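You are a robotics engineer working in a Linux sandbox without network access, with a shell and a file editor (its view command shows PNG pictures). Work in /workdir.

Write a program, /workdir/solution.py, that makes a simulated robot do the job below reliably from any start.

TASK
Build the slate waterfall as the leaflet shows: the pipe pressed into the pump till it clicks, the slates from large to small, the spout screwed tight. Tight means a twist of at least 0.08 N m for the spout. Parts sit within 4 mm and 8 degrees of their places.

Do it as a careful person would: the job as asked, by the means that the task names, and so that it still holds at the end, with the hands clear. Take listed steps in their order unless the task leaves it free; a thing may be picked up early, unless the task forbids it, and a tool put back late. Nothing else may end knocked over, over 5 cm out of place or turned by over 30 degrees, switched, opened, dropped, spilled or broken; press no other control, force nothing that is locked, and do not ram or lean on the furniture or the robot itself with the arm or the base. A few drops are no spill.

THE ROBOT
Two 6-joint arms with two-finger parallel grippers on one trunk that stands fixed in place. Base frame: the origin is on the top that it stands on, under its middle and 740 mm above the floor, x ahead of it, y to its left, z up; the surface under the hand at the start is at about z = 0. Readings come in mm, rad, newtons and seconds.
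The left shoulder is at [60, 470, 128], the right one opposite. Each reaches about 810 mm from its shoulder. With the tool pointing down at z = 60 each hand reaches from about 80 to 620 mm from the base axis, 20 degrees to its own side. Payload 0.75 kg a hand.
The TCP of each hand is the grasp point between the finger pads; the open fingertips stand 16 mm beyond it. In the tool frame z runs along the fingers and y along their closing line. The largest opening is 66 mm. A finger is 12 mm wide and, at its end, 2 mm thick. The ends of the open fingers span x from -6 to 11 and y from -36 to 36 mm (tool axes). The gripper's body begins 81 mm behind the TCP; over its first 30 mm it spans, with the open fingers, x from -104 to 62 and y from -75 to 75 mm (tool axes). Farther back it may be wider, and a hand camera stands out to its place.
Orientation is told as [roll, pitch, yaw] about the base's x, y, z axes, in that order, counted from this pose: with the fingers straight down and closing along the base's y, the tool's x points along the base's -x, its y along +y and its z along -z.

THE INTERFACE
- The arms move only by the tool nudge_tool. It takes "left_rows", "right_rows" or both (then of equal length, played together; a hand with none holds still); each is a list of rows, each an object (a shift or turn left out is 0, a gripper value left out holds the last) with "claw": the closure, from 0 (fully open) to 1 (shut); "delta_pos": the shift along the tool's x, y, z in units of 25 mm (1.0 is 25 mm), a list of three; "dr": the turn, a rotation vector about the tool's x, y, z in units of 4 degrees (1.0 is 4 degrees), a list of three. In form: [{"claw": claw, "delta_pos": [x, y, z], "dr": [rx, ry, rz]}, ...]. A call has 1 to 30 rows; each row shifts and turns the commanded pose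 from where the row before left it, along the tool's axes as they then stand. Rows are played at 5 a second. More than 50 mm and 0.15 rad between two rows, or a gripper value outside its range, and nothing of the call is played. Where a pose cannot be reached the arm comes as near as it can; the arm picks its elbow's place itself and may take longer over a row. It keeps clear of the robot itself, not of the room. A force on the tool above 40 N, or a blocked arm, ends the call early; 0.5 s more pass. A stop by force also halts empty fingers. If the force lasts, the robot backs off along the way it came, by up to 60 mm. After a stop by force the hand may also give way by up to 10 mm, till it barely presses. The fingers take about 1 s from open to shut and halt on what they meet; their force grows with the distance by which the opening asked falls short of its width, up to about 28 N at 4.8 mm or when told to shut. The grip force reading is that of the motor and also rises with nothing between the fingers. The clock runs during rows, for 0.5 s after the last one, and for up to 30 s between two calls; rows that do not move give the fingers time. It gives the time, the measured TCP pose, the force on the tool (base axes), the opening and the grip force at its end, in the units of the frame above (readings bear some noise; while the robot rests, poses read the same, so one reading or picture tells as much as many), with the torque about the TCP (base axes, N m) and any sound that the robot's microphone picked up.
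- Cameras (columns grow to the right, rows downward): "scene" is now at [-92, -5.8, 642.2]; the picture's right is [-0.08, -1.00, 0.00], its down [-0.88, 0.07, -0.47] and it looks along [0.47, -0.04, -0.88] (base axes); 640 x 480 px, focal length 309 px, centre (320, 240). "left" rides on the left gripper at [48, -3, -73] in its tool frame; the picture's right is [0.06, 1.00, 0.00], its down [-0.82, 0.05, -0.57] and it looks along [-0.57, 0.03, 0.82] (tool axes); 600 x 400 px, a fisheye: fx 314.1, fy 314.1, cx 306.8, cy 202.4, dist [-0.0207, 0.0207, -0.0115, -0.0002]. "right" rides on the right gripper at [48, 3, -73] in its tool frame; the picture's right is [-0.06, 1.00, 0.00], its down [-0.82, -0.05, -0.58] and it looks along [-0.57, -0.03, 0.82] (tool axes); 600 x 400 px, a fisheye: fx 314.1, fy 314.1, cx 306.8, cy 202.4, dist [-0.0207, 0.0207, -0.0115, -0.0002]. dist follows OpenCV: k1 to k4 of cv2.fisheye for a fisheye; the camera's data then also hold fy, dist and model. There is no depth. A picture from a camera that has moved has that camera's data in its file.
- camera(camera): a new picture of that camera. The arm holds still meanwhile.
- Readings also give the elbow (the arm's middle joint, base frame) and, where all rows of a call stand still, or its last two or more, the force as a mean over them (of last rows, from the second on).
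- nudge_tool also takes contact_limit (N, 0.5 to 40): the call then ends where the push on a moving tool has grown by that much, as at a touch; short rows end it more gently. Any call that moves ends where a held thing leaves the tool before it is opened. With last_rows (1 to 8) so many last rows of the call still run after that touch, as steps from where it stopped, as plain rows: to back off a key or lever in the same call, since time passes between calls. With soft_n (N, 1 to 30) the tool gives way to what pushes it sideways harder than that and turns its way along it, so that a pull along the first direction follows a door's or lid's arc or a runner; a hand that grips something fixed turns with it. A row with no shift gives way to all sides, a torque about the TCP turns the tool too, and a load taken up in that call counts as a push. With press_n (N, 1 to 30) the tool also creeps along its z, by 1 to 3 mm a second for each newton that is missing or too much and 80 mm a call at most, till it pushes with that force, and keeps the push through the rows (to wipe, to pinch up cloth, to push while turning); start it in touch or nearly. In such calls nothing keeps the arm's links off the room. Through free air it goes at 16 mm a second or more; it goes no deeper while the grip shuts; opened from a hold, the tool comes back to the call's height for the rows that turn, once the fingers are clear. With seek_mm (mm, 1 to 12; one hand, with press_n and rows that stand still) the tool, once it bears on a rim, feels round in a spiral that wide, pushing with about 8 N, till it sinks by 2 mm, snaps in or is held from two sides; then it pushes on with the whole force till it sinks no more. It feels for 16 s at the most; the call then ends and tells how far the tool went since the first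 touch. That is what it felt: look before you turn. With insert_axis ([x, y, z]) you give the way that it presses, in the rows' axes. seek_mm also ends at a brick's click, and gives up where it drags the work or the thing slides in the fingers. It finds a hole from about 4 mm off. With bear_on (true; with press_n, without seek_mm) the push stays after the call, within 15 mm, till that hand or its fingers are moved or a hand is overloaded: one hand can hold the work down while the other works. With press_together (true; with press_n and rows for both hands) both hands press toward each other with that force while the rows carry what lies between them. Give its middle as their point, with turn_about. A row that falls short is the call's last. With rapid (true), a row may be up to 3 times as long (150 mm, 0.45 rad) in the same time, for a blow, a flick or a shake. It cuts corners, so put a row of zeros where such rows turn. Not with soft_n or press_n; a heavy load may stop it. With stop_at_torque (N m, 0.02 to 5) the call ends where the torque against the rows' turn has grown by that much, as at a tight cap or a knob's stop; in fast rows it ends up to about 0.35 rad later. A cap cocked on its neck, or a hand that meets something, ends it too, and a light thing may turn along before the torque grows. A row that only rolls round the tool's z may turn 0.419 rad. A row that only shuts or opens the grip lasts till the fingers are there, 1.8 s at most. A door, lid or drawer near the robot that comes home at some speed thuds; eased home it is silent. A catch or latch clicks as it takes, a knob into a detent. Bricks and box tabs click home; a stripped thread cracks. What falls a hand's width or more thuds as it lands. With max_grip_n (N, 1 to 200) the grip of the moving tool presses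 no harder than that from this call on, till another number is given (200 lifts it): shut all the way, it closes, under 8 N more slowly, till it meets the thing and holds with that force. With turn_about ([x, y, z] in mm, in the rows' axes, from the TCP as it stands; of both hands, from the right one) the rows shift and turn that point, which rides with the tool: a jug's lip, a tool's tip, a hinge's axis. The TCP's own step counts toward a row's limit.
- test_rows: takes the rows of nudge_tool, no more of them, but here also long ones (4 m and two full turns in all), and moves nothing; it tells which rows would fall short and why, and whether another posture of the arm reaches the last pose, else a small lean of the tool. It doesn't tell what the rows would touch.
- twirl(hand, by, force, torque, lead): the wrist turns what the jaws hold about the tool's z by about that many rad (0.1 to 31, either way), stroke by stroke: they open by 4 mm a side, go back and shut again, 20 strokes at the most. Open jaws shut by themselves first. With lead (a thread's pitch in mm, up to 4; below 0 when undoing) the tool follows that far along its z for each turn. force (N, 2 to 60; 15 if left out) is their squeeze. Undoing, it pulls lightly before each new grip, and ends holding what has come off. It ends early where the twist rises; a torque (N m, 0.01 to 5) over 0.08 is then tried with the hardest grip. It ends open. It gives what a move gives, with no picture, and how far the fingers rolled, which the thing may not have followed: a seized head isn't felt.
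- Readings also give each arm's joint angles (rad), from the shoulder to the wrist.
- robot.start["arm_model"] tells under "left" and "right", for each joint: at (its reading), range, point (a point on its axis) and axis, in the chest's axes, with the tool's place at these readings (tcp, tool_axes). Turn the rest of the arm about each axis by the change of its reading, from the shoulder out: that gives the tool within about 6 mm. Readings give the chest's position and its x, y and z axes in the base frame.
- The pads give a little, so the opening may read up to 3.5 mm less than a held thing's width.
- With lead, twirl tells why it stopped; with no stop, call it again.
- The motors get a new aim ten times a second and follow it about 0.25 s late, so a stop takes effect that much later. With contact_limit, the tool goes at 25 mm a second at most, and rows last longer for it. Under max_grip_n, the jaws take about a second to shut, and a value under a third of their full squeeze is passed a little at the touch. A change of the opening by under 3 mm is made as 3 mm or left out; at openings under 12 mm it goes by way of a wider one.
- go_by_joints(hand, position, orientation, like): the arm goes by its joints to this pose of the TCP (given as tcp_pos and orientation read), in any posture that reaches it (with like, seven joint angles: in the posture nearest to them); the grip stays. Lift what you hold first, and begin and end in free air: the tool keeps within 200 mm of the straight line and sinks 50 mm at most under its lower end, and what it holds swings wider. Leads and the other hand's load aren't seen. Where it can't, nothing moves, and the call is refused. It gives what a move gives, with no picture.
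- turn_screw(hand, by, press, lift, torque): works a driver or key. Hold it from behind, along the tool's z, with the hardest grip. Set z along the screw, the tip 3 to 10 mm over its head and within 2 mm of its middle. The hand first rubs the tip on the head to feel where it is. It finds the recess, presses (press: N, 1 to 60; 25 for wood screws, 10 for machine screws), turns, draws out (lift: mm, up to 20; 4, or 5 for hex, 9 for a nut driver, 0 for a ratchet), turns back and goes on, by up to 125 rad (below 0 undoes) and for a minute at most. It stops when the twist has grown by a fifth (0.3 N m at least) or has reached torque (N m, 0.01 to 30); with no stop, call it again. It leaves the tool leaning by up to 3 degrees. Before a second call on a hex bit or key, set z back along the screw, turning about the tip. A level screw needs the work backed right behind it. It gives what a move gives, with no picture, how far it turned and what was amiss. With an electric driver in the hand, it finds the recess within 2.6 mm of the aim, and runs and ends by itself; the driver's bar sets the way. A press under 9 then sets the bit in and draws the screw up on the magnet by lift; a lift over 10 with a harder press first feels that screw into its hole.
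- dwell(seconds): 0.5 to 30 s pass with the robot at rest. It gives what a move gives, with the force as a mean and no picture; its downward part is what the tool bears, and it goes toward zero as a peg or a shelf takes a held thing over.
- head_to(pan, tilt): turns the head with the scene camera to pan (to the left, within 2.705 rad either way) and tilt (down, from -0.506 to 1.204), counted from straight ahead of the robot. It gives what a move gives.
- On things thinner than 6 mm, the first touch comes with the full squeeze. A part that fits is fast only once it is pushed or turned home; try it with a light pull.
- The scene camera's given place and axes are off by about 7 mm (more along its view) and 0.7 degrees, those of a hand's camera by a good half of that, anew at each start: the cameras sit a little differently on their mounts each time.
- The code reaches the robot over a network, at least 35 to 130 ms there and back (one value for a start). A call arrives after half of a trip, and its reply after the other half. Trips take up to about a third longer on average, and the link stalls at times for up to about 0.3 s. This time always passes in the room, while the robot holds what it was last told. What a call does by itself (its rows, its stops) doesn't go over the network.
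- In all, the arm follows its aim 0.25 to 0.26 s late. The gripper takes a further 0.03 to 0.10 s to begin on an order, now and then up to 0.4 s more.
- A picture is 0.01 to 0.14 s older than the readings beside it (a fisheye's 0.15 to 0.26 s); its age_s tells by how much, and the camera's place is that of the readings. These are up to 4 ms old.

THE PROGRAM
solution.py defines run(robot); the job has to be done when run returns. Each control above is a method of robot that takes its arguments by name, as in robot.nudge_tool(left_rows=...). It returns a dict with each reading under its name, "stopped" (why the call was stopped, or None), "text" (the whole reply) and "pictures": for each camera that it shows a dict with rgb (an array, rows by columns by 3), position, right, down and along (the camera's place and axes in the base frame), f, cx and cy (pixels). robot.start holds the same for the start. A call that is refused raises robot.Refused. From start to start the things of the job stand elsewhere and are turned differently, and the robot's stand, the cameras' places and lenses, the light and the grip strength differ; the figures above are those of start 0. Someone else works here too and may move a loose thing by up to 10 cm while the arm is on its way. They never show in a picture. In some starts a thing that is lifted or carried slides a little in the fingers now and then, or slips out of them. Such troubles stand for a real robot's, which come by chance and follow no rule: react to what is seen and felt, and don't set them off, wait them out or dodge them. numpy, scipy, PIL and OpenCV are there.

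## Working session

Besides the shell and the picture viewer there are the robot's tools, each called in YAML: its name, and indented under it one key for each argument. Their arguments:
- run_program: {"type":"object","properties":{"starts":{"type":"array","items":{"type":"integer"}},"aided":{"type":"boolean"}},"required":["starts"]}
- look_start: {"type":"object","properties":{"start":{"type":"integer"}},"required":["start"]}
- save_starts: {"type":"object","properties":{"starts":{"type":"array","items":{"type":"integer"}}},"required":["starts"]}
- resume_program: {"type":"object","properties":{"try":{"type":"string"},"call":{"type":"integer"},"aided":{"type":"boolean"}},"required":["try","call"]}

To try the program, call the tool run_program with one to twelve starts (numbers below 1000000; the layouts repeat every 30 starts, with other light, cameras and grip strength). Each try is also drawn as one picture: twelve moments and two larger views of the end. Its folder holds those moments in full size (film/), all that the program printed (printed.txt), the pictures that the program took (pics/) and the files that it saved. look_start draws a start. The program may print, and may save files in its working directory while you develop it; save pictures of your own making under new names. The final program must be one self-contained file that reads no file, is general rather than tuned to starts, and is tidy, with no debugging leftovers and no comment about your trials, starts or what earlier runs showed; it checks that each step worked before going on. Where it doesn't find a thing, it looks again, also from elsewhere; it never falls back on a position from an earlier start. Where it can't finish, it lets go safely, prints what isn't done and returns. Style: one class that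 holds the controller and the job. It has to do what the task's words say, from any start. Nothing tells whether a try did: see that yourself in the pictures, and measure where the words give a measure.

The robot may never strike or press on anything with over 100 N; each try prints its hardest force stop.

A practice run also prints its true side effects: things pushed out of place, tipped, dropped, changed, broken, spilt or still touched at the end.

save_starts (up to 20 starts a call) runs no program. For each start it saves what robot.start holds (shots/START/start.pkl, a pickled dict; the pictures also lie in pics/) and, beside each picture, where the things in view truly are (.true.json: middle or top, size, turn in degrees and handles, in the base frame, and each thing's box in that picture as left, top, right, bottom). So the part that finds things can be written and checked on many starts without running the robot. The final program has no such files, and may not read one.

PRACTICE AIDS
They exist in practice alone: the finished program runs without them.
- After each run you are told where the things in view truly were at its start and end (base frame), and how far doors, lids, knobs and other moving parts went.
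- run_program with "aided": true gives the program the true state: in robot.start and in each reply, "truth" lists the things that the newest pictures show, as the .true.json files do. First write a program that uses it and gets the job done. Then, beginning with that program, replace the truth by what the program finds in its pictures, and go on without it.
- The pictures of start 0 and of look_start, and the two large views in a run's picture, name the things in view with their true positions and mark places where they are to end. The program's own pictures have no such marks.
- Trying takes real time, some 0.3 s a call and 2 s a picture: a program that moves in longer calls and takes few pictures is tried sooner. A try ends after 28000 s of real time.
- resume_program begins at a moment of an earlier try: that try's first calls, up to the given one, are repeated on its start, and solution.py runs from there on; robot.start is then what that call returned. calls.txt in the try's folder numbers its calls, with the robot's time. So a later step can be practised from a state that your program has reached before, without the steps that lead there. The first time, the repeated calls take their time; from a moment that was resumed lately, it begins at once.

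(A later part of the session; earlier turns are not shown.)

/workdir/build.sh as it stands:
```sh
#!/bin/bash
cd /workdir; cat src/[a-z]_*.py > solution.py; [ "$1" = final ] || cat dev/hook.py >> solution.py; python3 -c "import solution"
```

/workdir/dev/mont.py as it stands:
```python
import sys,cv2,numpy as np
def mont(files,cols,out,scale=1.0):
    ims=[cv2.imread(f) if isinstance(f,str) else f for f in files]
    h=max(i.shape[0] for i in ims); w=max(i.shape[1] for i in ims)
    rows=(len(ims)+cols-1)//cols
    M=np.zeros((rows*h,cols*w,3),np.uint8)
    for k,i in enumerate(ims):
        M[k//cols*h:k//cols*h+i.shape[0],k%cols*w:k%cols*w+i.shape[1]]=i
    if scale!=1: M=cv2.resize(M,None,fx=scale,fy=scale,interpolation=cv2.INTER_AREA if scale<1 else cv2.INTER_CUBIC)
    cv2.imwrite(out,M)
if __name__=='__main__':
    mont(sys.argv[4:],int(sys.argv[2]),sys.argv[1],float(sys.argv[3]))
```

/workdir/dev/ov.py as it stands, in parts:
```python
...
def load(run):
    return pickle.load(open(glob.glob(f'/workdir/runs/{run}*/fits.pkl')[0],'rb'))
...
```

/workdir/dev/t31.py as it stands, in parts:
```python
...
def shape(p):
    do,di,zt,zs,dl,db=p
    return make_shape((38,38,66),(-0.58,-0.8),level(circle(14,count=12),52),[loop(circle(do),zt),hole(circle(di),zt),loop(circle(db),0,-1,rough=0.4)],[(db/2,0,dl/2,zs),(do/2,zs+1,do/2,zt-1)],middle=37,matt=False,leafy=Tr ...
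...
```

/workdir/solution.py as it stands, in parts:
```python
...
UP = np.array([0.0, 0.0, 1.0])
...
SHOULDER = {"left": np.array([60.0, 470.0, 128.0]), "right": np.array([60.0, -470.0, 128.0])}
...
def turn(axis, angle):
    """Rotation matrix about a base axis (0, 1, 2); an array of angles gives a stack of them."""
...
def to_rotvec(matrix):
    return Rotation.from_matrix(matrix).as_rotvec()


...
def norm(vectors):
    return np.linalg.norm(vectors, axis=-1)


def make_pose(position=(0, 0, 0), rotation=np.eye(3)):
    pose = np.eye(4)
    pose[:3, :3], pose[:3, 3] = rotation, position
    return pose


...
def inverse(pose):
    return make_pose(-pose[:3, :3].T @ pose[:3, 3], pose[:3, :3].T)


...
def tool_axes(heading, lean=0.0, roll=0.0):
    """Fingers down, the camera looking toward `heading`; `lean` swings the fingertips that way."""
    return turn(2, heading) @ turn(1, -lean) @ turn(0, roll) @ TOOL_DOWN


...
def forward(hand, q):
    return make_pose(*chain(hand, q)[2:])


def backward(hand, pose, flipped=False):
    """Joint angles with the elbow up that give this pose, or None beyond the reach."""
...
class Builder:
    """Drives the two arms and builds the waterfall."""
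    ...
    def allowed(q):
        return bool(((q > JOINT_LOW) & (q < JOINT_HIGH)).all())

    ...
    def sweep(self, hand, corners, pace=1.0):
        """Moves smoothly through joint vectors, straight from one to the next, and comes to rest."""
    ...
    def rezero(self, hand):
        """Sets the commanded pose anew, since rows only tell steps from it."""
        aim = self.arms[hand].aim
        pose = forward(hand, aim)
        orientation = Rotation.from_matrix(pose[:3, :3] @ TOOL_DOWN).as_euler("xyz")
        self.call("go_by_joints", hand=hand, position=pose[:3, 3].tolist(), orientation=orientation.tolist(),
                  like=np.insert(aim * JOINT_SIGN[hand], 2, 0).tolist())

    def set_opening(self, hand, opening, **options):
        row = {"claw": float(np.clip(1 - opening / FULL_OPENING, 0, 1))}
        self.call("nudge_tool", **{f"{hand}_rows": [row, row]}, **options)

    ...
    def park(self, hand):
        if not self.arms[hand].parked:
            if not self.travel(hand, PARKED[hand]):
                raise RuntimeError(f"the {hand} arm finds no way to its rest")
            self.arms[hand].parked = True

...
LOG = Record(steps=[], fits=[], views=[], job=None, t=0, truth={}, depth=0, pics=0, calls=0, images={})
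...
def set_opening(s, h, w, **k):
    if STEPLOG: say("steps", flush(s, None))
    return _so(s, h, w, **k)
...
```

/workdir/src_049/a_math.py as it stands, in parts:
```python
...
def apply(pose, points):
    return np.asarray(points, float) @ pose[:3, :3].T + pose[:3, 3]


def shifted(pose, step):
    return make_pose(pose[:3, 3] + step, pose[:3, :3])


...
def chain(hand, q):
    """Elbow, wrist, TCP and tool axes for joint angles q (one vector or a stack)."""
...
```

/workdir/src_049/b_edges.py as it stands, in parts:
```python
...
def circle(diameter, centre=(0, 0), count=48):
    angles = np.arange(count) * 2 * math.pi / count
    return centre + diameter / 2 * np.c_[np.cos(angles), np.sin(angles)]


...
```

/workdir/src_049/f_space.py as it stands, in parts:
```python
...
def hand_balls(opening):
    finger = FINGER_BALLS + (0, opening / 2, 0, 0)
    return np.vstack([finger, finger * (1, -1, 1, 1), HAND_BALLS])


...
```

```bash
cd /workdir; ls runs/049_start96 runs/049_start96/film | head -40; cat dev/sc.py dev/sc2.py dev/sc3.py; cat dev/plan.py; cat dev/lib.py
```

```text
runs/049_start96:
calls.txt
ck_00_48.pkl
ck_01_99.pkl
film
film.png
fits.pkl
log.txt
pics
printed.txt
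solution.py
steps.pkl

runs/049_start96/film:
00_0s.png
01_17s.png
02_36s.png
03_52s.png
04_79s.png
05_101s.png
06_114s.png
07_138s.png
08_165s.png
09_186s.png
10_210s.png
11_245s.png
from lib import *
import re,collections
O=pickle.load(open('/workdir/runs/041_start0/sc.pkl','rb'))
print(collections.Counter(re.sub(r'[\d.]+','#',t)[:95] for q,p,t in O).most_common(8))
rows=[]
for q,p,t in O:
    c,rad=arm_balls('right',q,hand_balls(45)); G=np.array([gaps(c,rad,[b])[0] for b in FIXTURES]); f,b=np.unravel_index(G.argmin(),G.shape)
    e,w,_,_=chain('right',q); sh=SHOULDER['right']
    ok='every row' in t; body='body' in t or 'itself' in t
    if ok or body: rows.append((f,G.min(),ok,b,p[:3,3],np.degrees(q),re.findall(r'row (\d)',t)[:1],re.findall(r'by ([\d.]+) mm',t)))
for f in sorted({r[0] for r in rows}):
    R=sorted([r for r in rows if r[0]==f],key=lambda r:r[1])
    print('fixture',f,' '.join('%s%.0f'%('' if r[2] else 'X',r[1]) for r in R))
for r in rows:
    if not r[2] and r[1]>25: print(r[0],round(r[1]),r[3],r[4].round(),r[5].round(),r[6],r[7])
from lib import *
import re
O=pickle.load(open('/workdir/runs/041_start0/sc.pkl','rb'))
D=[]
for q,p,t in O:
    ok='every row' in t; body='body' in t and re.findall(r'row (\d)',t)[:1]==['2']
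    if (ok or body) and norm(p[:2,3]-SHOULDER['right'][:2])<300: D.append((q,ok,float((re.findall(r'by ([\d.]+) mm',t) or [0])[0])))
Q=np.array([d[0] for d in D]); ok=np.array([d[1] for d in D]); c,rad=arm_balls('right',Q,hand_balls(45))
print(len(D),ok.sum())
res=[]
r=norm(c[...,:2]-SHOULDER['right'][:2])
for R in range(70,150,5):
  for H in range(60,240,10):
    for rnd in (10,30,50,70):
      if rnd>R or rnd>H: continue
      b=np.stack([r-(R-rnd),c[...,2]-(H-rnd)],-1); g=(norm(np.maximum(b,0))+np.minimum(b.max(-1),0)-rnd-rad).min(1)
      res.append((3*((g>2)&~ok).sum()+((g<=2)&ok).sum(),((g>2)&~ok).sum(),R,H,rnd))
print(sorted(res)[:8])
for dia,top in ((200,150),(210,150),(220,150),(230,130),(240,120),(250,110),(230,150)):
    g=gaps(c,rad,[make_post(60,-470,dia,top)]).min(1); print(dia,top,((g>2)&~ok).sum(),((g<=2)&ok).sum(),np.sort(g[~ok])[-5:].round())
from lib import *
import re
O=pickle.load(open('/workdir/runs/041_start0/sc.pkl','rb'))
D=[]
for q,p,t in O:
    ok='every row' in t; body='body' in t and re.findall(r'row (\d)',t)[:1]==['2']
    if (ok or body) and norm(p[:2,3]-SHOULDER['right'][:2])<300: D.append((q,ok,float((re.findall(r'by ([\d.]+) mm',t) or [0])[0]),p))
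print(len(O),[t for q,p,t in O if 'body' in t][:2])
Q=np.array([d[0] for d in D]); ok=np.array([d[1] for d in D]); c,rad=arm_balls('right',Q,hand_balls(45)); P=np.array([d[3] for d in D]); by=np.array([d[2] for d in D])
print(len(D),ok.sum())
res=[]
for R in range(90,160,4):
  for H in range(80,200,8):
    g=gaps(c,rad,[make_box(upright(60,-470,-300),(2*R,2*R,300+H),R)]).min(1)
    res.append((3*((g>2)&~ok).sum()+((g<=2)&ok).sum(),((g>2)&~ok).sum(),R,H))
print(sorted(res)[:5])
import matplotlib; matplotlib.use('Agg'); import matplotlib.pyplot as plt
f,a=plt.subplots(1,3,figsize=(16,6))
for ax,back in zip(a,(0,100,200)):
    p=P[:,:3,3]-back*P[:,:3,2]; r=norm(p[:,:2]-SHOULDER['right'][:2])
    ax.scatter(r[ok],p[ok,2],s=6,c='g'); ax.scatter(r[~ok],p[~ok,2],s=8,c='r'); ax.grid(); ax.set_title('%d behind tcp'%back)
plt.tight_layout(); plt.savefig('/workdir/view/a.png',dpi=75)
from lib import *
import json,time
def layout(n):
    T={}
    for f in glob.glob('/workdir/shots/%d/pics/*.true.json'%n):
        for t in json.load(open(f))['things']: T[(t['name'],tuple(t['centre']))]=t
    return list(T.values())
def job(T):
    s=Builder.__new__(Builder); s.random=np.random.default_rng(0)
    s.arms={h:Record(calibration=np.zeros(19),sightings=[],held=None,parked=True,q=PARKED[h],opening=66) for h in HANDS}
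    s.leaflets,s.stands,s.hints,s.refuted,s.loose,s.built,s.setbacks=[],[],[],[],[],[],[]; s.sighted_by=None
    s.overview=Record(lens=Record(dist=None,fx=1,fy=1,cx=0,cy=0),pose=upright(0,0,-1000))
    for t in T:
        k=kind(t['name'])
        if k=='basin': s.basin=Record(kind=k,pose=tpose(t),step=None); s.built=[s.basin]
        elif k in KIT: s.loose.append(Record(kind=k,pose=tpose(t)))
        elif k=='leaflet': s.leaflets.append(Record(kind=k,pose=upright(t['centre'][0]-76,t['centre'][1])))
    return s
import lib; lib.clutter=lambda v: np.zeros((9,9),np.float32)
def cramp(s,p,pose):
    q=s.joints_for(p.hand,pose@p.grip.pose); return s.clearance(p.hand,q,SHOULDER_DOMES,hand_balls(p.grip.width+8))[0]
def check(s,name):
    out=[]
    for st in STEPS:
        th=[t for t in s.loose if t.kind==st.kind]
        if th:
            t=th[0]; p=s.plan_direct(t,st); r=None
            if p is None or p.cost>=7: r=s.plan_relay(t,st)
            direct=p is not None and (r is None or p.cost<r.cost+2); b=p if direct else r
            if b is None: out.append("NONE %s(%.0f,%.0f)"%(st.kind,*t.pose[:2,3]))
            else:
                c=(cramp(s,b,b.start),cramp(s,b,b.end))
                if b.cost>8 or min(c)<2: out.append("%s%s(%.0f,%.0f) c%.1f dome %.0f/%.0f"%(st.kind,'' if direct else '*',*t.pose[:2,3],b.cost,*c))
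            s.loose=[x for x in s.loose if x is not t]
        else: out.append('?'+st.kind[:4])
        s.built.append(Record(kind=st.kind,pose=s.goal(st),step=st))
    print(name,"basin",s.basin.pose[:2,3],"%.0f"%math.degrees(yaw_of(s.basin.pose)),'; '.join(out),flush=True)
if __name__=='__main__':
    for n in map(int,sys.argv[1:]): check(job(layout(n)),n)
import glob,pickle,sys
sys.path.insert(0,'/workdir/dev')
from mont import mont
for _f in sorted(glob.glob('/workdir/src/[a-z]_*.py')): exec(compile(open(_f).read(),_f,'exec'))
np.set_printoptions(precision=2,suppress=True,linewidth=170)
def truth_of(L):
    T={}
    for l in L:
        for t in l.get('truth',[]): T[(t['name'],tuple(t['centre']))]=t
    return list(T.values())
def tpose(t): return upright(t['centre'][0],t['centre'][1],t['foot_top_z'][0],math.radians(t['yaw']))
def draw(view,items,scale=1,crop=None):
    im=cv2.resize(np.uint8(np.clip(view.rgb[:,:,::-1]*(0.6+0.4*view.free[...,None]),0,255)),None,fx=scale,fy=scale,interpolation=cv2.INTER_CUBIC)
    for shape,pose,col in items:
        for u,v in visible_edges(view,shape,pose)[1]:
            if abs(u)<2000 and abs(v)<2000: cv2.circle(im,(int(((u+.5)*scale-.5)*16),int(((v+.5)*scale-.5)*16)),10,col,-1,cv2.LINE_AA,4)
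    if crop is not None:
        c,r=crop; im=cv2.getRectSubPix(im,(int(2*r*scale),int(2*r*scale)),(float(c[0]*scale),float(c[1]*scale)))
    return np.ascontiguousarray(im[::-1,::-1]) if view.lens.dist is not None else im
def read_pose(r,h):
    return make_pose(r[h+'_tcp_pos'],Rotation.from_euler('xyz',r[h+'_orientation']).as_matrix()@TOOL_DOWN)
def handview(l,mounts={}):
    h=list(l['pictures'])[0]; v=make_view(l['pictures'][h]); r=l['read']; P=read_pose(r,h)
    v.hand=h; v.mount=inverse(P)@v.pose; v.nominal=v.pose.copy()
    qj=np.delete(np.array(r[h+'_joint angles']),2)*JOINT_SIGN[h]
    c=[backward(h,P,f) for f in(False,True)]; v.q=min(c,key=lambda q:norm(q-qj)) if c[0] is not None else qj; v.qj=qj; v.width=r[h+'_grip_width']
    return v
def setcal(v,cal): v.pose=make_pose(*true_tool(v.hand,v.q,cal))@true_mount(v.mount,cal); return v
KIND={'waterfall basin':'basin','cordless pump':'pump','filter jacket':'jacket','basin deck':'deck','riser pipe':'pipe','plant cup':'cup'}
def kind(n): return KIND.get(n,n)
def draw(view,items,scale=1,crop=None,gamma=1):
    im=cv2.resize(np.uint8(255*np.clip(view.rgb[:,:,::-1].astype(np.float32)/255,0,1)**gamma*(0.6+0.4*view.free[...,None])),None,fx=scale,fy=scale,interpolation=cv2.INTER_CUBIC)
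    for shape,pose,col in items:
        for u,v in visible_edges(view,shape,pose).uv:
            if abs(u)<2000 and abs(v)<2000: cv2.circle(im,(int(((u+.5)*scale-.5)*16),int(((v+.5)*scale-.5)*16)),10,col,-1,cv2.LINE_AA,4)
    if crop is not None:
        c,r=crop; im=cv2.getRectSubPix(im,(int(2*r*scale),int(2*r*scale)),(float(c[0]*scale),float(c[1]*scale)))
    return np.ascontiguousarray(im[::-1,::-1]) if view.lens.dist is not None else im
```

View /workdir/runs/049_start99/film.png

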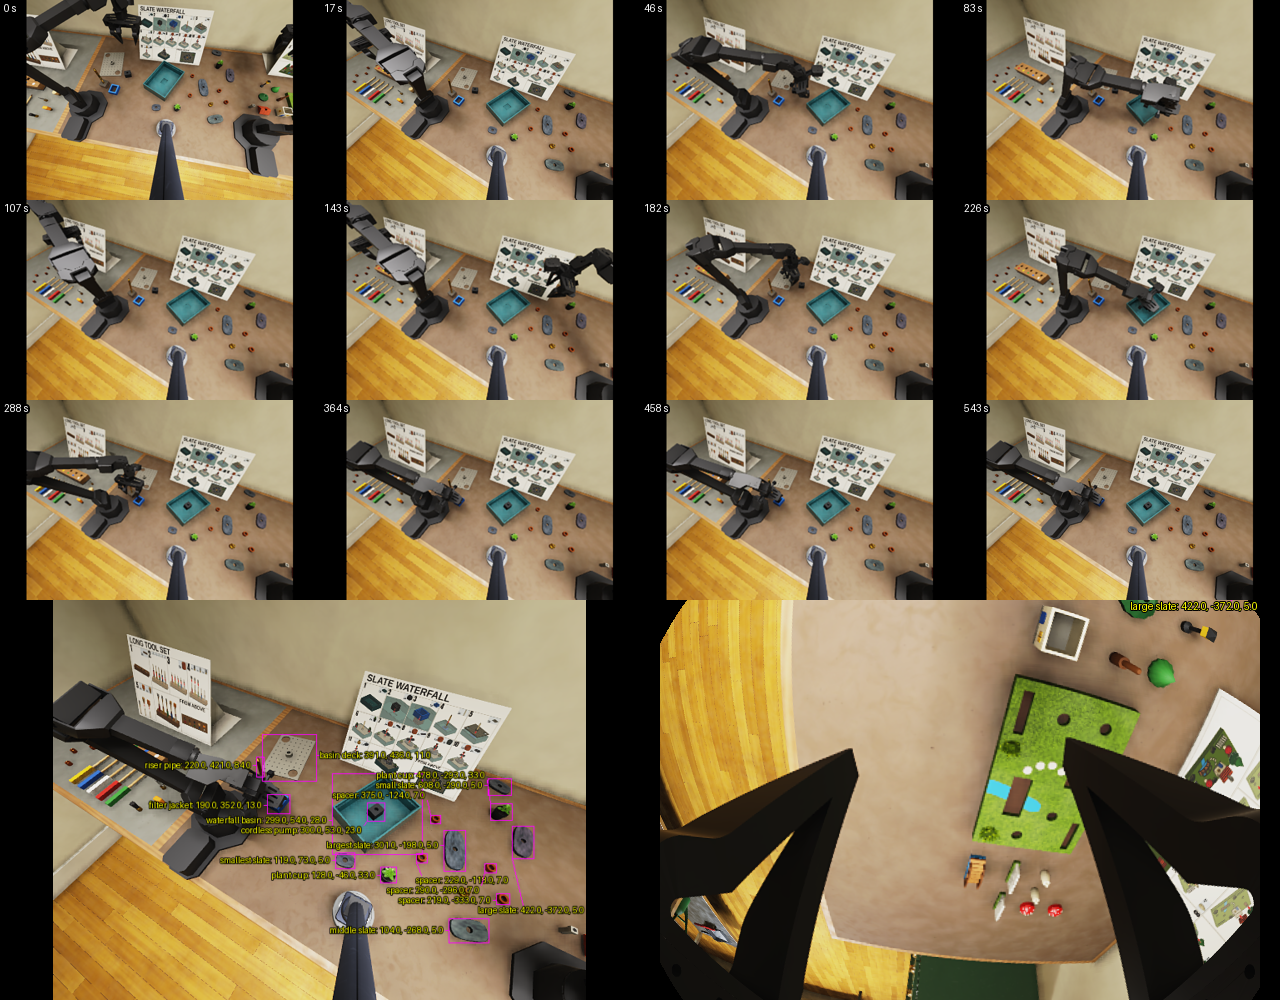

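View /workdir/runs/049_start96/film.png

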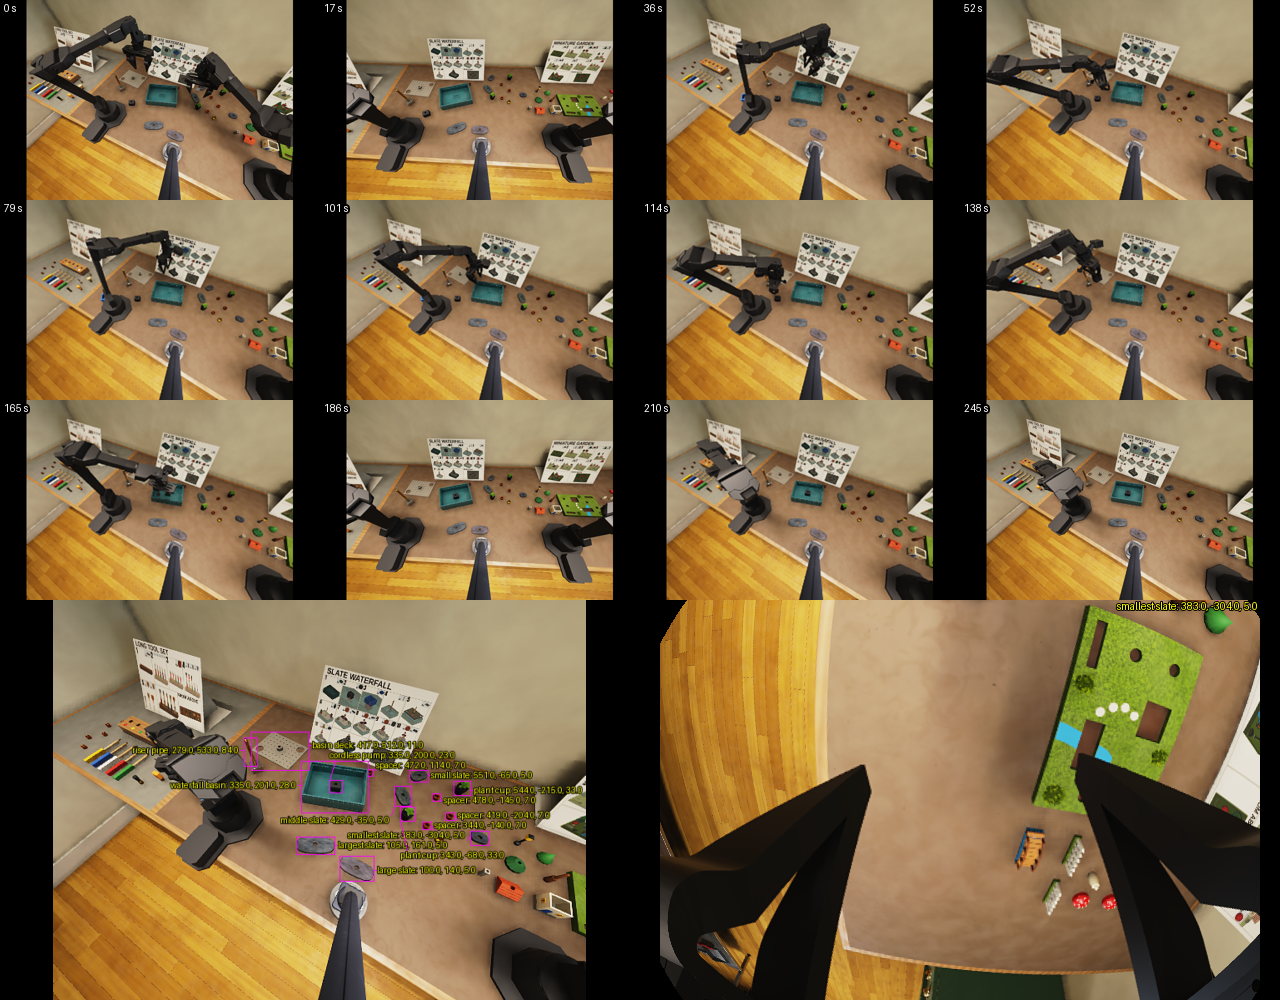

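```bash
cd /workdir/dev; cat > t.py <<'E'
from lib import *
import re
O=pickle.load(open('/workdir/runs/041_start0/sc.pkl','rb'))
print(len(O)); seen=set()
for q,p,t in O:
    k=re.sub(r'[\d.]+','#',t)[:120]
    if k not in seen: seen.add(k); print(repr(t))
rows=[]
for q,p,t in O:
    d=p[:2,3]-SHOULDER['right'][:2]; r=norm(d)
    if r<200 and p[2,3]<70:
        az=math.atan2(d[1],d[0]); L=turn(2,-az)@p[:3,:3]
        rows.append((r,p[2,3],math.degrees(az),math.degrees(math.atan2(-L[1,0],-L[0,0])),math.degrees(math.asin(L[0,2])),math.degrees(math.asin(L[1,2])),'ok' if 'every row' in t else 'body' if 'body' in t else '?',re.findall(r'row (\d)',t)[:1]))
for r in sorted(rows): print('r%.0f z%.0f az%.0f head%.0f out%.0f side%.0f %s %s'%r)
E
python3 t.py | head -120; grep -n "sc.pkl" -B32 /workdir/runs/041_start0/solution.py | tail -45
```

```text
420
'every row is in reach'
'right hand would fall short: row 1, 2 (row 1: joint 6 at its end (1 is at the shoulder); short by 118.0 mm and 0.977 rad; another posture of the arm reaches the last pose)'
"right hand would fall short: row 2 (row 2: the arm would meet the robot's body; short by 22.0 mm and 0.0 rad; no clear posture reaches the last pose from here; it does with the tool turned by [-0.209, 0.175, 0.0] rad about the base axes)"
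"right hand would fall short: row 1, 2 (row 1: the arm would meet the robot's body; short by 227.0 mm and 0.297 rad; no clear posture reaches the last pose from here; it does with the tool turned by [0.454, 0.157, 0.192] rad about the base axes)"
"right hand would fall short: row 1, 2 (row 1: the arm would meet the robot's body; short by 159.0 mm and 0.244 rad; another posture of the arm reaches the last pose)"
'right hand would fall short: row 1, 2 (row 1: joint 6 at its end (1 is at the shoulder); short by 133.0 mm and 0.698 rad; no clear posture reaches the last pose from here; it does with the tool turned by [0.244, -0.087, 0.052] rad about the base axes)'
"right hand would fall short: row 1, 2 (row 1: the arm can't take that pose from this posture; short by 175.0 mm and 0.785 rad; another posture of the arm reaches the last pose)"
"right hand would fall short: row 2 (row 2: the arm would meet the robot's body; short by 22.0 mm and 0.0 rad; another posture of the arm reaches the last pose)"
r99 z45 az75 head-127 out-23 side-32 body ['2']
r110 z45 az-68 head147 out-8 side5 body ['2']
r114 z45 az-42 head-16 out-23 side7 body ['2']
r116 z45 az-12 head-162 out-10 side-3 body ['2']
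r117 z45 az-39 head113 out-14 side35 body ['2']
r121 z45 az-9 head-159 out-28 side-11 body ['2']
r121 z45 az-38 head105 out-9 side36 body ['2']
r125 z45 az10 head-116 out-13 side-27 body ['2']
r128 z9 az-86 head-163 out-17 side-5 ? ['1']
r132 z45 az-30 head15 out-12 side-3 body ['2']
r133 z25 az-94 head155 out-22 side10 body ['1']
r134 z45 az-67 head-107 out-10 side-36 body ['2']
r134 z25 az26 head-40 out-18 side15 body ['2']
r136 z9 az-87 head137 out-7 side7 body ['2']
r137 z45 az70 head115 out-10 side22 ? ['1']
r137 z25 az-77 head111 out-13 side38 body ['1']
r139 z25 az80 head-15 out0 side0 body ['2']
r139 z9 az109 head-28 out0 side0 body ['2']
r141 z25 az74 head-125 out-21 side-30 body ['2']
r142 z45 az111 head-124 out-16 side-25 body ['2']
r142 z25 az-93 head-112 out-11 side-28 ? ['1']
r143 z45 az-67 head134 out-12 side13 body ['2']
r146 z9 az26 head121 out0 side0 body ['2']
r146 z45 az-62 head107 out-3 side10 body ['2']
r146 z9 az-79 head108 out-5 side17 body ['2']
r148 z25 az-58 head-39 out-9 side8 ok []
r149 z9 az68 head-128 out-15 side-19 ok []
r149 z45 az-38 head89 out-0 side-24 body ['2']
r149 z45 az10 head-40 out0 side0 body ['2']
r150 z45 az101 head-85 out1 side-18 body ['2']
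r150 z9 az72 head115 out-10 side22 ? ['1']
r151 z45 az-6 head44 out-17 side-16 ok []
r152 z9 az-19 head-23 out17 side-7 body ['2']
r153 z25 az98 head83 out5 side41 ? ['1']
r154 z25 az103 head7 out-24 side-3 ok []
r155 z45 az10 head4 out-12 side-1 ok []
r155 z45 az116 head24 out0 side0 ok []
r156 z45 az-97 head-131 out15 side18 body ['1']
r157 z25 az-69 head-143 out-24 side-17 ? ['1']
r158 z25 az91 head-86 out2 side-24 body ['2']
r158 z9 az47 head-142 out0 side0 body ['2']
r158 z25 az107 head121 out-15 side25 ? ['1']
r159 z9 az-108 head135 out-26 side26 body ['1']
r159 z25 az102 head130 out-23 side28 ? ['1']
r159 z45 az-14 head44 out7 side7 body ['2']
r159 z9 az110 head52 out6 side8 body ['2']
r160 z9 az107 head128 out-24 side31 ? ['1']
r160 z25 az-25 head-127 out7 side9 body ['2']
r160 z25 az-62 head104 out0 side0 body ['2']
r161 z25 az-2 head-39 out8 side-6 body ['2']
r161 z9 az-70 head-3 out-24 side1 ok []
r161 z45 az25 head-93 out-1 side-24 body ['2']
r161 z45 az-53 head-69 out4 side-9 body ['2']
r162 z9 az-113 head82 out4 side30 body ['1']
r163 z9 az54 head-148 out-8 side-5 ok []
r163 z9 az79 head-86 out2 side-30 body ['2']
r163 z25 az96 head-105 out-9 side-39 body ['2']
r163 z9 az34 head4 out-24 side-1 ok []
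r163 z25 az58 head125 out-22 side32 ? ['1']
r163 z9 az-62 head-5 out0 side0 body ['2']
r165 z45 az50 head58 out-6 side-10 ok []
r165 z9 az14 head57 out10 side15 body ['2']
r166 z9 az-106 head-133 out-16 side-17 body ['1']
r166 z9 az32 head-79 out0 side0 body ['2']
r166 z45 az-33 head-171 out0 side0 ? ['1']
r167 z45 az95 head-31 out20 side-12 ok []
r168 z9 az-36 head65 out-5 side-11 body ['2']
r168 z9 az93 head-110 out-13 side-38 ok []
r168 z9 az1 head27 out9 side4 body ['2']
r168 z45 az14 head-55 out17 side-24 body ['2']
r169 z25 az-105 head-122 out-20 side-34 body ['1']
r169 z9 az-70 head-100 out-5 side-29 body ['2']
r170 z25 az86 head-113 out9 side22 body ['2']
r171 z9 az-24 head-129 out0 side0 body ['2']
r172 z9 az7 head61 out9 side16 body ['2']
r172 z45 az73 head-111 out4 side11 ok []
r172 z45 az39 head8 out-24 side-3 ok []
r172 z9 az81 head-121 out-18 side-32 ok []
r172 z9 az-75 head-88 out0 side0 body ['2']
r172 z25 az-33 head-45 out-8 side9 ok []
r172 z25 az48 head-89 out0 side0 ok []
r172 z45 az-112 head-42 out22 side-20 body ['1']
r172 z45 az-88 head-120 out6 side10 ? ['1']
r173 z45 az104 head134 out0 side0 ? ['1']
r173 z9 az4 head110 out-10 side28 ok []
r174 z45 az28 head138 out-27 side24 ok []
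r175 z9 az-94 head26 out0 side0 ok []
r175 z25 az-63 head-101 out-2 side-10 ok []
r175 z9 az-55 head121 out-9 side15 ok []
r175 z45 az-57 head32 out0 side0 ok []
r175 z9 az-61 head-137 out-29 side-27 ? ['1']
r175 z25 az-6 head-111 out0 side0 ok []
r175 z25 az-86 head-66 out10 side-22 body ['2']
r175 z25 az66 head-29 out9 side-5 ok []
r176 z9 az70 head100 out2 side-12 body ['2']
r176 z9 az-98 head-5 out18 side-1 body ['1']
r176 z45 az-85 head56 out20 side31 ? ['1']
r176 z25 az-16 head-108 out-11 side-36 ok []
r177 z9 az48 head22 out17 side7 body ['2']
r178 z45 az38 head125 out-6 side8 ok []
r178 z45 az76 head27 out-11 side-6 ok []
r179 z9 az109 head-71 out0 side0 body ['2']
r179 z25 az0 head97 out-5 side38 ok []
r180 z45 az-63 head164 out-23 side7 ok []
r180 z9 az-4 head121 out-18 side32 ok []
r181 z9 az77 head22 out22 side9 body ['2']
r181 z9 az-102 head46 out-8 side-9 ok []
r182 z9 az33 head53 out6 side8 body ['2']
r182 z9 az-57 head-100 out2 side12 body ['2']
r182 z9 az70 head42 out13 side12 ok []
r182 z25 az112 head-19 out-11 side4 ok []
1794-    if STEPLOG: say("steps", flush(s, None))
1795-    return _so(s, h, w, **k)
1796-Builder.set_opening = set_opening
1797-_adjust = adjust
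1798-def adjust(S, c):
1799-    r = _adjust(S, c); LOG.rms = r; return r
1800-_cal = Builder.calibrate
1801-def calibrate(s, h):
1802-    had = bool(s.arms[h].sightings); _cal(s, h)
1803-    if not had: say("calibrated", h, np.round(LOG.rms, 2).tolist(), np.degrees(s.arms[h].calibration[:6]), s.arms[h].calibration[6:9])
1804-Builder.calibrate = calibrate
1805-_run = run
1806-def run(robot):
1807-    t0 = time.process_time()
1808-    try: _run(Spy(robot))
1809-    except Exception as e: print(repr(e) if isinstance(e, (RuntimeError, SystemError)) else traceback.format_exc()[-700:])
1810-    pickle.dump((LOG.fits, LOG.images), open("fits.pkl", "wb")); pickle.dump(LOG.steps, open("steps.pkl", "wb")); open("log.txt", "w").write("\n".join(LINES) + "\n"); print("END t=%.0f cpu=%.0f pics=%d" % (LOG.t, time.process_time() - t0, LOG.pics))
1811-def run(robot):
1812-    B=Builder(robot); rng=np.random.default_rng(1); out=[]; hand="right"; n=0
1813-    B.park("left")
1814-    while len(out)<420:
1815-        xy=(rng.uniform(-10,300),rng.uniform(-680,60)); pose=make_pose((*xy,rng.choice([9,9,25,45])),tool_axes(rng.uniform(-3.14,3.14),math.radians(rng.choice([24,30,38,18,10,0,-12,-24,41]))))
1816-        q=B.joints_for(hand,pose); q2=B.joints_for(hand,shifted(pose,120*UP))
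1817-        if q is None or q2 is None: continue
1818-        g=B.clearance(hand,q,FIXTURES,hand_balls(45))[0]
1819-        if not 2<g<75: continue
1820-        steps=[inverse(forward(hand,B.arms[hand].aim))@shifted(pose,120*UP), inverse(shifted(pose,120*UP))@pose]
1821-        rows=[{"delta_pos":(s[:3,3]/25).tolist(),"dr":(to_rotvec(s[:3,:3])/math.radians(4)).tolist()} for s in steps]
1822-        try: r=robot.test_rows(right_rows=rows)
1823-        except robot.Refused as e: r={"text":"REF "+str(e)}
1824-        out.append((q,pose,r["text"]))
1825-        if len(out)<4: print(r["text"][:600])
1826:    pickle.dump(out,open("sc.pkl","wb"))
```

```bash
cd /workdir; cat > dev/exp_sc.py <<'E'
def run(robot):
    B=Builder(robot); LOG.job=B; rng=np.random.default_rng(2); out=[]; hand="left"
    B.park("right")
    home=backward(hand,make_pose((330,470,200),tool_axes(0,0.2))); B.sweep(hand,[home]); B.rezero(hand)
    home=B.arms[hand].aim
    for opening in (66,30):
      B.set_opening(hand,opening); n=0
      while n<(700 if opening==66 else 200):
        az=rng.uniform(-2.0,2.0); z=rng.choice([rng.uniform(4,40),rng.uniform(4,200)]); way=np.array([math.cos(az),math.sin(az),0])
        axes=tool_axes(az+rng.uniform(-3.14,3.14),math.radians(rng.uniform(-55,55)),math.radians(rng.uniform(-25,25)))
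        P=[make_pose(SHOULDER[hand]*(1,1,0)+z*UP+r*way,axes) for r in (290,230,170,110,70)]
        Q=[backward(hand,p) for p in P]
        if any(q is None or not B.allowed(q) for q in Q[:4]): continue
        poses=[forward(hand,q) for q in np.linspace(home,Q[0],5)]+[P[-1]]
        steps=[inverse(a)@b for a,b in zip(poses,poses[1:])]
        rows=[{"delta_pos":(s[:3,3]/25).tolist(),"dr":(to_rotvec(s[:3,:3])/math.radians(4)).tolist()} for s in steps]
        try: r=robot.test_rows(left_rows=rows)
        except robot.Refused as e: r={"text":"REF "+str(e)}
        out.append((opening,P[0],P[-1],r["text"])); n+=1
        if len(out)<4: print(r)
    pickle.dump(out,open("sc.pkl","wb"))
E
./build.sh; cat dev/exp_sc.py >> solution.py
```

```text
(no output)
```

run_program:
  starts: [0]
  aided: true

```text
start 0: the program ran to its end; ended at 55 s after 905 calls; force stops 0; side effects: none; picture: runs/050_start0/film.png
truly, at the start (base frame, mm): waterfall basin middle [178.0, 9.0, 28.0], turned 2.0 degrees; cordless pump middle [396.0, 75.0, 17.0], turned -100.0 degrees; filter jacket middle [35.0, 168.0, 13.0], turned -119.0 degrees; basin deck middle [334.0, 295.0, 11.0], turned -90.0 degrees; largest slate middle [189.0, -203.0, 5.0], turned -84.0 degrees; spacer middle [347.0, -129.0, 7.0], turned -92.0 degrees; large slate middle [414.0, -182.0, 5.0], turned -84.0 degrees; spacer middle [355.0, -453.0, 7.0], turned 47.0 degrees; middle slate middle [386.0, -47.0, 5.0], turned 47.0 degrees; spacer middle [357.0, -303.0, 7.0], turned -123.0 degrees; small slate middle [31.0, -131.0, 5.0], turned -117.0 degrees; spacer middle [438.0, -363.0, 7.0], turned -86.0 degrees; smallest slate middle [276.0, -313.0, 5.0], turned 160.0 degrees;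 plant cup middle [161.0, -342.0, 33.0], turned -166.0 degrees; plant cup middle [349.0, -509.0, 33.0], turned -8.0 degrees; riser pipe middle [158.0, 322.0, 84.0], turned -101.0 degrees
truly, at the end (base frame, mm): waterfall basin middle [178.0, 9.0, 28.0], turned 2.0 degrees; cordless pump middle [396.0, 75.0, 17.0], turned -100.0 degrees; filter jacket middle [35.0, 168.0, 13.0], turned -119.0 degrees; basin deck middle [334.0, 295.0, 11.0], turned -90.0 degrees; largest slate middle [189.0, -203.0, 5.0], turned -84.0 degrees; spacer middle [347.0, -129.0, 7.0], turned -92.0 degrees; large slate middle [414.0, -182.0, 5.0], turned -84.0 degrees; spacer middle [355.0, -453.0, 7.0], turned 47.0 degrees; middle slate middle [386.0, -47.0, 5.0], turned 47.0 degrees; spacer middle [357.0, -303.0, 7.0], turned -123.0 degrees; small slate middle [31.0, -131.0, 5.0], turned -117.0 degrees; spacer middle [438.0, -363.0, 7.0], turned -86.0 degrees; smallest slate middle [276.0, -313.0, 5.0], turned 160.0 degrees; plant cup middle [161.0, -342.0, 33.0], turned -166.0 degrees; plant cup middle [349.0, -509.0, 33.0], turned -8.0 degrees; riser pipe middle [158.0, 322.0, 84.0], turned -101.0 degrees
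'yaw': -8.0, 'tilt': 0, 'foot_top_z': [0.0, 66.0]}, {'name': 'riser pipe', 'centre': [158.0, 322.0, 84.0], 'size': [12.0, 12.0, 158.0], 'yaw': -101.0, 'tilt': 0, 'foot_top_z': [5.0, 163.0]}], 'pictures': {}}
{'stopped': None, 'text': 'every row is in reach', 'every row is in reach': '', 'truth': [{'name': 'waterfall basin', 'centre': [178.0, 9.0, 28.0], 'size': [220.0, 160.0, 56.0], 'yaw': 2.0, 'tilt': 0, 'foot_top_z': [0.0, 56.0]}, {'name': 'cordless pump', 'centre': [396.0, 75.0, 17.0], 'size': [40.0, 32.0, 34.0], 'yaw': -100.0, 'tilt': 0, 'foot_top_z': [0.0, 34.0]}, {'name': 'filter jacket', 'centre': [35.0, 168.0, 13.0], 'size': [58.0, 50.0, 26.0], 'yaw': -119.0, 'tilt': 0, 'foot_top_z': [0.0, 26.0]}, {'name': 'basin deck', 'centre': [334.0, 295.0, 11.0], 'size': [208.0, 148.0, 21.0], 'yaw': -90.0, 'tilt': 0, 'foot_top_z': [0.0, 21.0]}, {'name': 'largest slate', 'centre': [189.0, -203.0, 5.0], 'size': [124.0, 56.0, 10.0], 'yaw': -84.0, 'tilt': 0, 'foot_top_z': [0.0, 10.0]}, {'name': 'spacer', 'centre': [347.0, -129.0, 7.0], 'size': [24.0, 24.0, 14.0], 'yaw': -92.0, 'tilt': 0, 'foot_top_z': [0.0, 14.0]}, {'name': 'large slate', 'centre': [414.0, -182.0, 5.0], 'size': [106.0, 52.0, 10.0], 'yaw': -84.0, 'tilt': 0, 'foot_top_z': [0.0, 10.0]}, {'name': 'spacer', 'centre': [355.0, -453.0, 7.0], 'size': [24.0, 24.0, 14.0], 'yaw': 47.0, 'tilt': 0, 'foot_top_z': [0.0, 14.0]}, {'name': 'middle slate', 'centre': [386.0, -47.0, 5.0], 'size': [88.0, 48.0, 10.0], 'yaw': 47.0, 'tilt': 0, 'foot_top_z': [0.0, 10.0]}, {'name': 'spacer', 'centre': [357.0, -303.0, 7.0], 'size': [24.0, 24.0, 14.0], 'yaw': -123.0, 'tilt': 0, 'foot_top_z': [0.0, 14.0]}, {'name': 'small slate', 'centre': [31.0, -131.0, 5.0], 'size': [70.0, 44.0, 10.0], 'yaw': -117.0, 'tilt': 0, 'foot_top_z': [0.0, 10.0]}, {'name':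 'spacer', 'centre': [438.0, -363.0, 7.0], 'size': [24.0, 24.0, 14.0], 'yaw': -86.0, 'tilt': 0, 'foot_top_z': [0.0, 14.0]}, {'name': 'smallest slate', 'centre': [276.0, -313.0, 5.0], 'size': [52.0, 40.0, 10.0], 'yaw': 160.0, 'tilt': 0, 'foot_top_z': [0.0, 10.0]}, {'name': 'plant cup', 'centre': [161.0, -342.0, 33.0], 'size': [38.0, 38.0, 66.0], 'yaw': -166.0, 'tilt': 0, 'foot_top_z': [0.0, 66.0]}, {'name': 'plant cup', 'centre': [349.0, -509.0, 33.0], 'size': [38.0, 38.0, 66.0], 'yaw': -8.0, 'tilt': 0, 'foot_top_z': [0.0, 66.0]}, {'name': 'riser pipe', 'centre': [158.0, 322.0, 84.0], 'size': [12.0, 12.0, 158.0], 'yaw': -101.0, 'tilt': 0, 'foot_top_z': [5.0, 163.0]}], 'pictures': {}}
```

```bash
cd /workdir/dev; cat > sc4.py <<'E'
from lib import *
import re,collections
from scipy.optimize import least_squares
O=pickle.load(open('/workdir/runs/050_start0/sc.pkl','rb'))
print(collections.Counter(re.sub(r'[\d.]+ mm','# mm',t)[:105] for _,a,b,t in O).most_common(6))
D=[]
for op,a,b,t in O:
    m=re.match(r"left hand would fall short: row 5 \(row 5: the arm would meet the robot's body; short by ([\d.]+) mm and ([\d.]+) rad",t)
    if m and float(m[2])<0.02:
        way=(a-b)[:3,3]/norm((a-b)[:3,3]); p=shifted(b,way*float(m[1])); q=backward('left',p)
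        if q is not None: D.append((op,p,q,float(m[1]),way))
print(len(D),sorted(collections.Counter(d[3] for d in D).items()))
E
python3 sc4.py
```

```text
[("left hand would fall short: row 5 (row 5: the arm would meet the robot's body; short by # mm and 0.0 rad;", 793), ('every row is in reach', 95), ("left hand would fall short: row 5 (row 5: the arm can't take that pose from this posture; short by # mm a", 4), ("left hand would fall short: row 4, 5 (row 4: the arm would meet the robot's body; short by # mm and 0.07 ", 1), ('left hand would fall short: row 5 (row 5: joint 6 at its end (1 is at the shoulder); short by # mm and 0.', 1), ("left hand would fall short: row 4, 5 (row 4: the arm would meet the robot's body; short by # mm and 0.017", 1)]
793 [(4.0, 6), (5.0, 2), (6.0, 3), (7.0, 3), (8.0, 3), (9.0, 1), (10.0, 3), (11.0, 6), (12.0, 4), (14.0, 4), (15.0, 4), (16.0, 4), (17.0, 3), (18.0, 2), (19.0, 4), (20.0, 2), (21.0, 2), (23.0, 7), (24.0, 4), (25.0, 3), (27.0, 1), (28.0, 4), (29.0, 2), (30.0, 2), (31.0, 2), (32.0, 3), (33.0, 4), (34.0, 4), (35.0, 1), (36.0, 2), (37.0, 2), (38.0, 2), (39.0, 8), (40.0, 2), (41.0, 3), (42.0, 3), (43.0, 2), (44.0, 3), (45.0, 1), (46.0, 4), (47.0, 1), (48.0, 4), (49.0, 6), (50.0, 5), (51.0, 6), (52.0, 7), (53.0, 3), (54.0, 4), (55.0, 7), (56.0, 4), (57.0, 3), (58.0, 5), (59.0, 8), (60.0, 7), (61.0, 7), (62.0, 8), (63.0, 6), (64.0, 13), (65.0, 11), (66.0, 6), (67.0, 7), (68.0, 8), (69.0, 8), (70.0, 4), (71.0, 11), (72.0, 6), (73.0, 5), (74.0, 4), (75.0, 10), (76.0, 7), (77.0, 8), (78.0, 8), (79.0, 10), (80.0, 10), (81.0, 12), (82.0, 12), (83.0, 12), (84.0, 10), (85.0, 10), (86.0, 15), (87.0, 11), (88.0, 13), (89.0, 10), (90.0, 5), (91.0, 7), (92.0, 18), (93.0, 7), (94.0, 11), (95.0, 6), (96.0, 15), (97.0, 3), (98.0, 7), (99.0, 4),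 (100.0, 5), (101.0, 6), (102.0, 6), (103.0, 7), (104.0, 3), (105.0, 6), (106.0, 11), (107.0, 5), (108.0, 4), (109.0, 6), (110.0, 7), (111.0, 4), (112.0, 3), (113.0, 2), (114.0, 3), (115.0, 9), (116.0, 9), (117.0, 1), (118.0, 1), (119.0, 3), (120.0, 7), (121.0, 2), (122.0, 4), (123.0, 3), (124.0, 3), (125.0, 1), (126.0, 4), (127.0, 11), (128.0, 3), (129.0, 1), (130.0, 2), (131.0, 7), (132.0, 5), (133.0, 3), (134.0, 4), (135.0, 4), (136.0, 8), (137.0, 3), (138.0, 1), (139.0, 8), (140.0, 5), (141.0, 2), (142.0, 5), (143.0, 2), (145.0, 3), (147.0, 4), (148.0, 3), (149.0, 3), (150.0, 2), (151.0, 1), (152.0, 2), (153.0, 1), (154.0, 3), (155.0, 1), (156.0, 3), (157.0, 2), (158.0, 1), (159.0, 1), (160.0, 1), (161.0, 3), (163.0, 1), (164.0, 2), (165.0, 2), (168.0, 1), (169.0, 2), (170.0, 2), (179.0, 1), (182.0, 2), (186.0, 1), (187.0, 1), (188.0, 1), (189.0, 1), (190.0, 1), (192.0, 1), (198.0, 1)]
```

```bash
cd /workdir/dev; cat >> sc4.py <<'E'
P=np.array([d[1] for d in D]); Q=np.array([d[2] for d in D]); OP=np.array([d[0] for d in D]); WAY=np.array([d[4] for d in D])
P[:,:2,3]-=SHOULDER['left'][:2]
E
sed -i 's/^print/#print/' sc4.py; cat > sc5.py <<'E'
from sc4 import *
rng=np.random.default_rng(0)
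def seg(c,a,b):
    ab=b-a; t=np.clip(((c-a)*ab).sum(-1)/(ab*ab).sum(-1),0,1); return norm(c-a-t[...,None]*ab)
def gap(x,K,P=P,Q=Q):
    H=x[:4*K].reshape(K,4); r=x[4*K:]
    c=P[:,None,:3,3]+np.einsum('nij,kj->nki',P[:,:3,:3],H[:,:3])
    g1=seg(c,np.array([r[0],r[1],r[2]]),np.array([r[3],r[1],r[4]]))-r[5]
    el=chain('left',Q)[0]-SHOULDER['left']*(1,1,0)
    g2=seg(c,np.array([0,0,128.]),el[:,None])-r[6]
    g3=seg(c,np.array([r[7],0,r[8]]),np.array([r[9],0,r[10]]))-r[11]
    return np.stack([g1,g2,g3],-1)-H[:,3,None]
best=None
for trial in range(8):
    K=6
    x0=np.r_[np.array([(0,0,0,30),(0,0,-50,40),(0,40,-100,30),(0,-40,-100,30),(50,0,-80,20),(-70,0,-120,30)]).ravel(),[-10,0,30,0,100,100,40,-100,0,0,10,90]]+rng.normal(size=4*K+12)*10
    f=lambda x:np.r_[gap(x,K).min((1,2)),(x-x0)*0.01]
    s=least_squares(f,x0,loss='soft_l1',f_scale=2,max_nfev=60); e=gap(s.x,K).min((1,2))
    print(np.percentile(e,[1,5,25,50,75,95,99]).round(1),s.cost)
    if best is None or s.cost<best.cost: best=s
x=best.x; print(x[:4*K].reshape(K,4).round(),x[4*K:].round()); G=gap(x,K); print(collections.Counter(zip(*map(list,np.unravel_index(G.reshape(len(G),-1).argmin(1),G.shape[1:])))))
e=G.min((1,2)); print(e[OP==66].mean(),e[OP==30].mean())
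E
python3 sc5.py | sed 's/np.int64//g'
```

```text
[-21.8 -14.4  -4.9   0.2   4.4  10.9  16.2] 7074.9896517064835
[-20.7 -14.5  -4.8   0.    4.2  11.4  17.4] 6956.536035488242
[-21.9 -14.3  -5.5   0.2   4.6  13.9  25.1] 8011.834500307548
[-21.9 -15.2  -5.2   0.2   4.3  13.2  24.4] 7974.37438597021
[-21.5 -15.1  -4.9   0.1   4.2  11.9  17.9] 7097.698753605555
[-21.6 -15.2  -5.    0.    4.2  11.8  17.8] 7101.681779488526
[-21.8 -15.3  -4.9   0.1   4.2  11.4  16.8] 7083.264233999421
[-21.8 -15.1  -5.    0.1   4.3  11.2  16.2] 7117.133829251223
[[  -3.  -36.  -21.   29.]
 [  -0.   37.  -22.   28.]
 [  -0.   39.  -83.   52.]
 [  -2.  -41.  -87.   52.]
 [  66.   -9.  -87.   11.]
 [-101.   -0. -122.   27.]] [ -3.  -1.  27.  14.  34.  97.  40.  -2. -72. -18.  36. 104.]
Counter({((1), (0)): 129, ((0), (0)): 117, ((2), (0)): 81, ((1), (2)): 71, ((3), (0)): 70, ((0), (2)): 67, ((3), (2)): 50, ((2), (2)): 46, ((0), (1)): 29, ((4), (0)): 21, ((5), (0)): 21, ((3), (1)): 21, ((4), (2)): 17, ((1), (1)): 17, ((2), (1)): 15, ((5), (2)): 14, ((5), (1)): 4, ((4), (1)): 3})
0.9993737946911537 -5.844140599261917
```

```bash
cd /workdir/dev; cat > sc6.py <<'E'
from sc4 import *
# free-space envelope: all hand surface points of all boundary samples, in slices of height
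import cv2
pts=[]
for p,op in zip(P,OP):
    B=hand_balls(op); pts.append(np.c_[apply(p,B[:,:3]),B[:,3],np.arange(len(B))])
pts=np.vstack(pts); ims=[]
for z0,z1 in ((-20,10),(10,30),(30,55),(55,80),(80,110),(110,140),(140,180),(180,230)):
    im=np.full((400,400,3),255,np.uint8)
    for x,y,z,r,i in pts[(pts[:,2]>z0)&(pts[:,2]<=z1)]:
        d=np.hypot(x,y); x,y=np.array([x,y])*(d-r)/d
        cv2.circle(im,(int(200-y),int(200-x)),1,(0,0,255) if i<14 else (255,0,0),-1)
    for r in (50,100,150): cv2.circle(im,(200,200),r,(0,160,0),1)
    cv2.putText(im,'%d..%d'%(z0,z1),(5,15),0,0.5,(0,0,0)); ims.append(im)
cv2.imwrite('/workdir/view/a.png',np.vstack([np.hstack(ims[:4]),np.hstack(ims[4:])]))
E
python3 sc6.py
```

```text
(no output)
```

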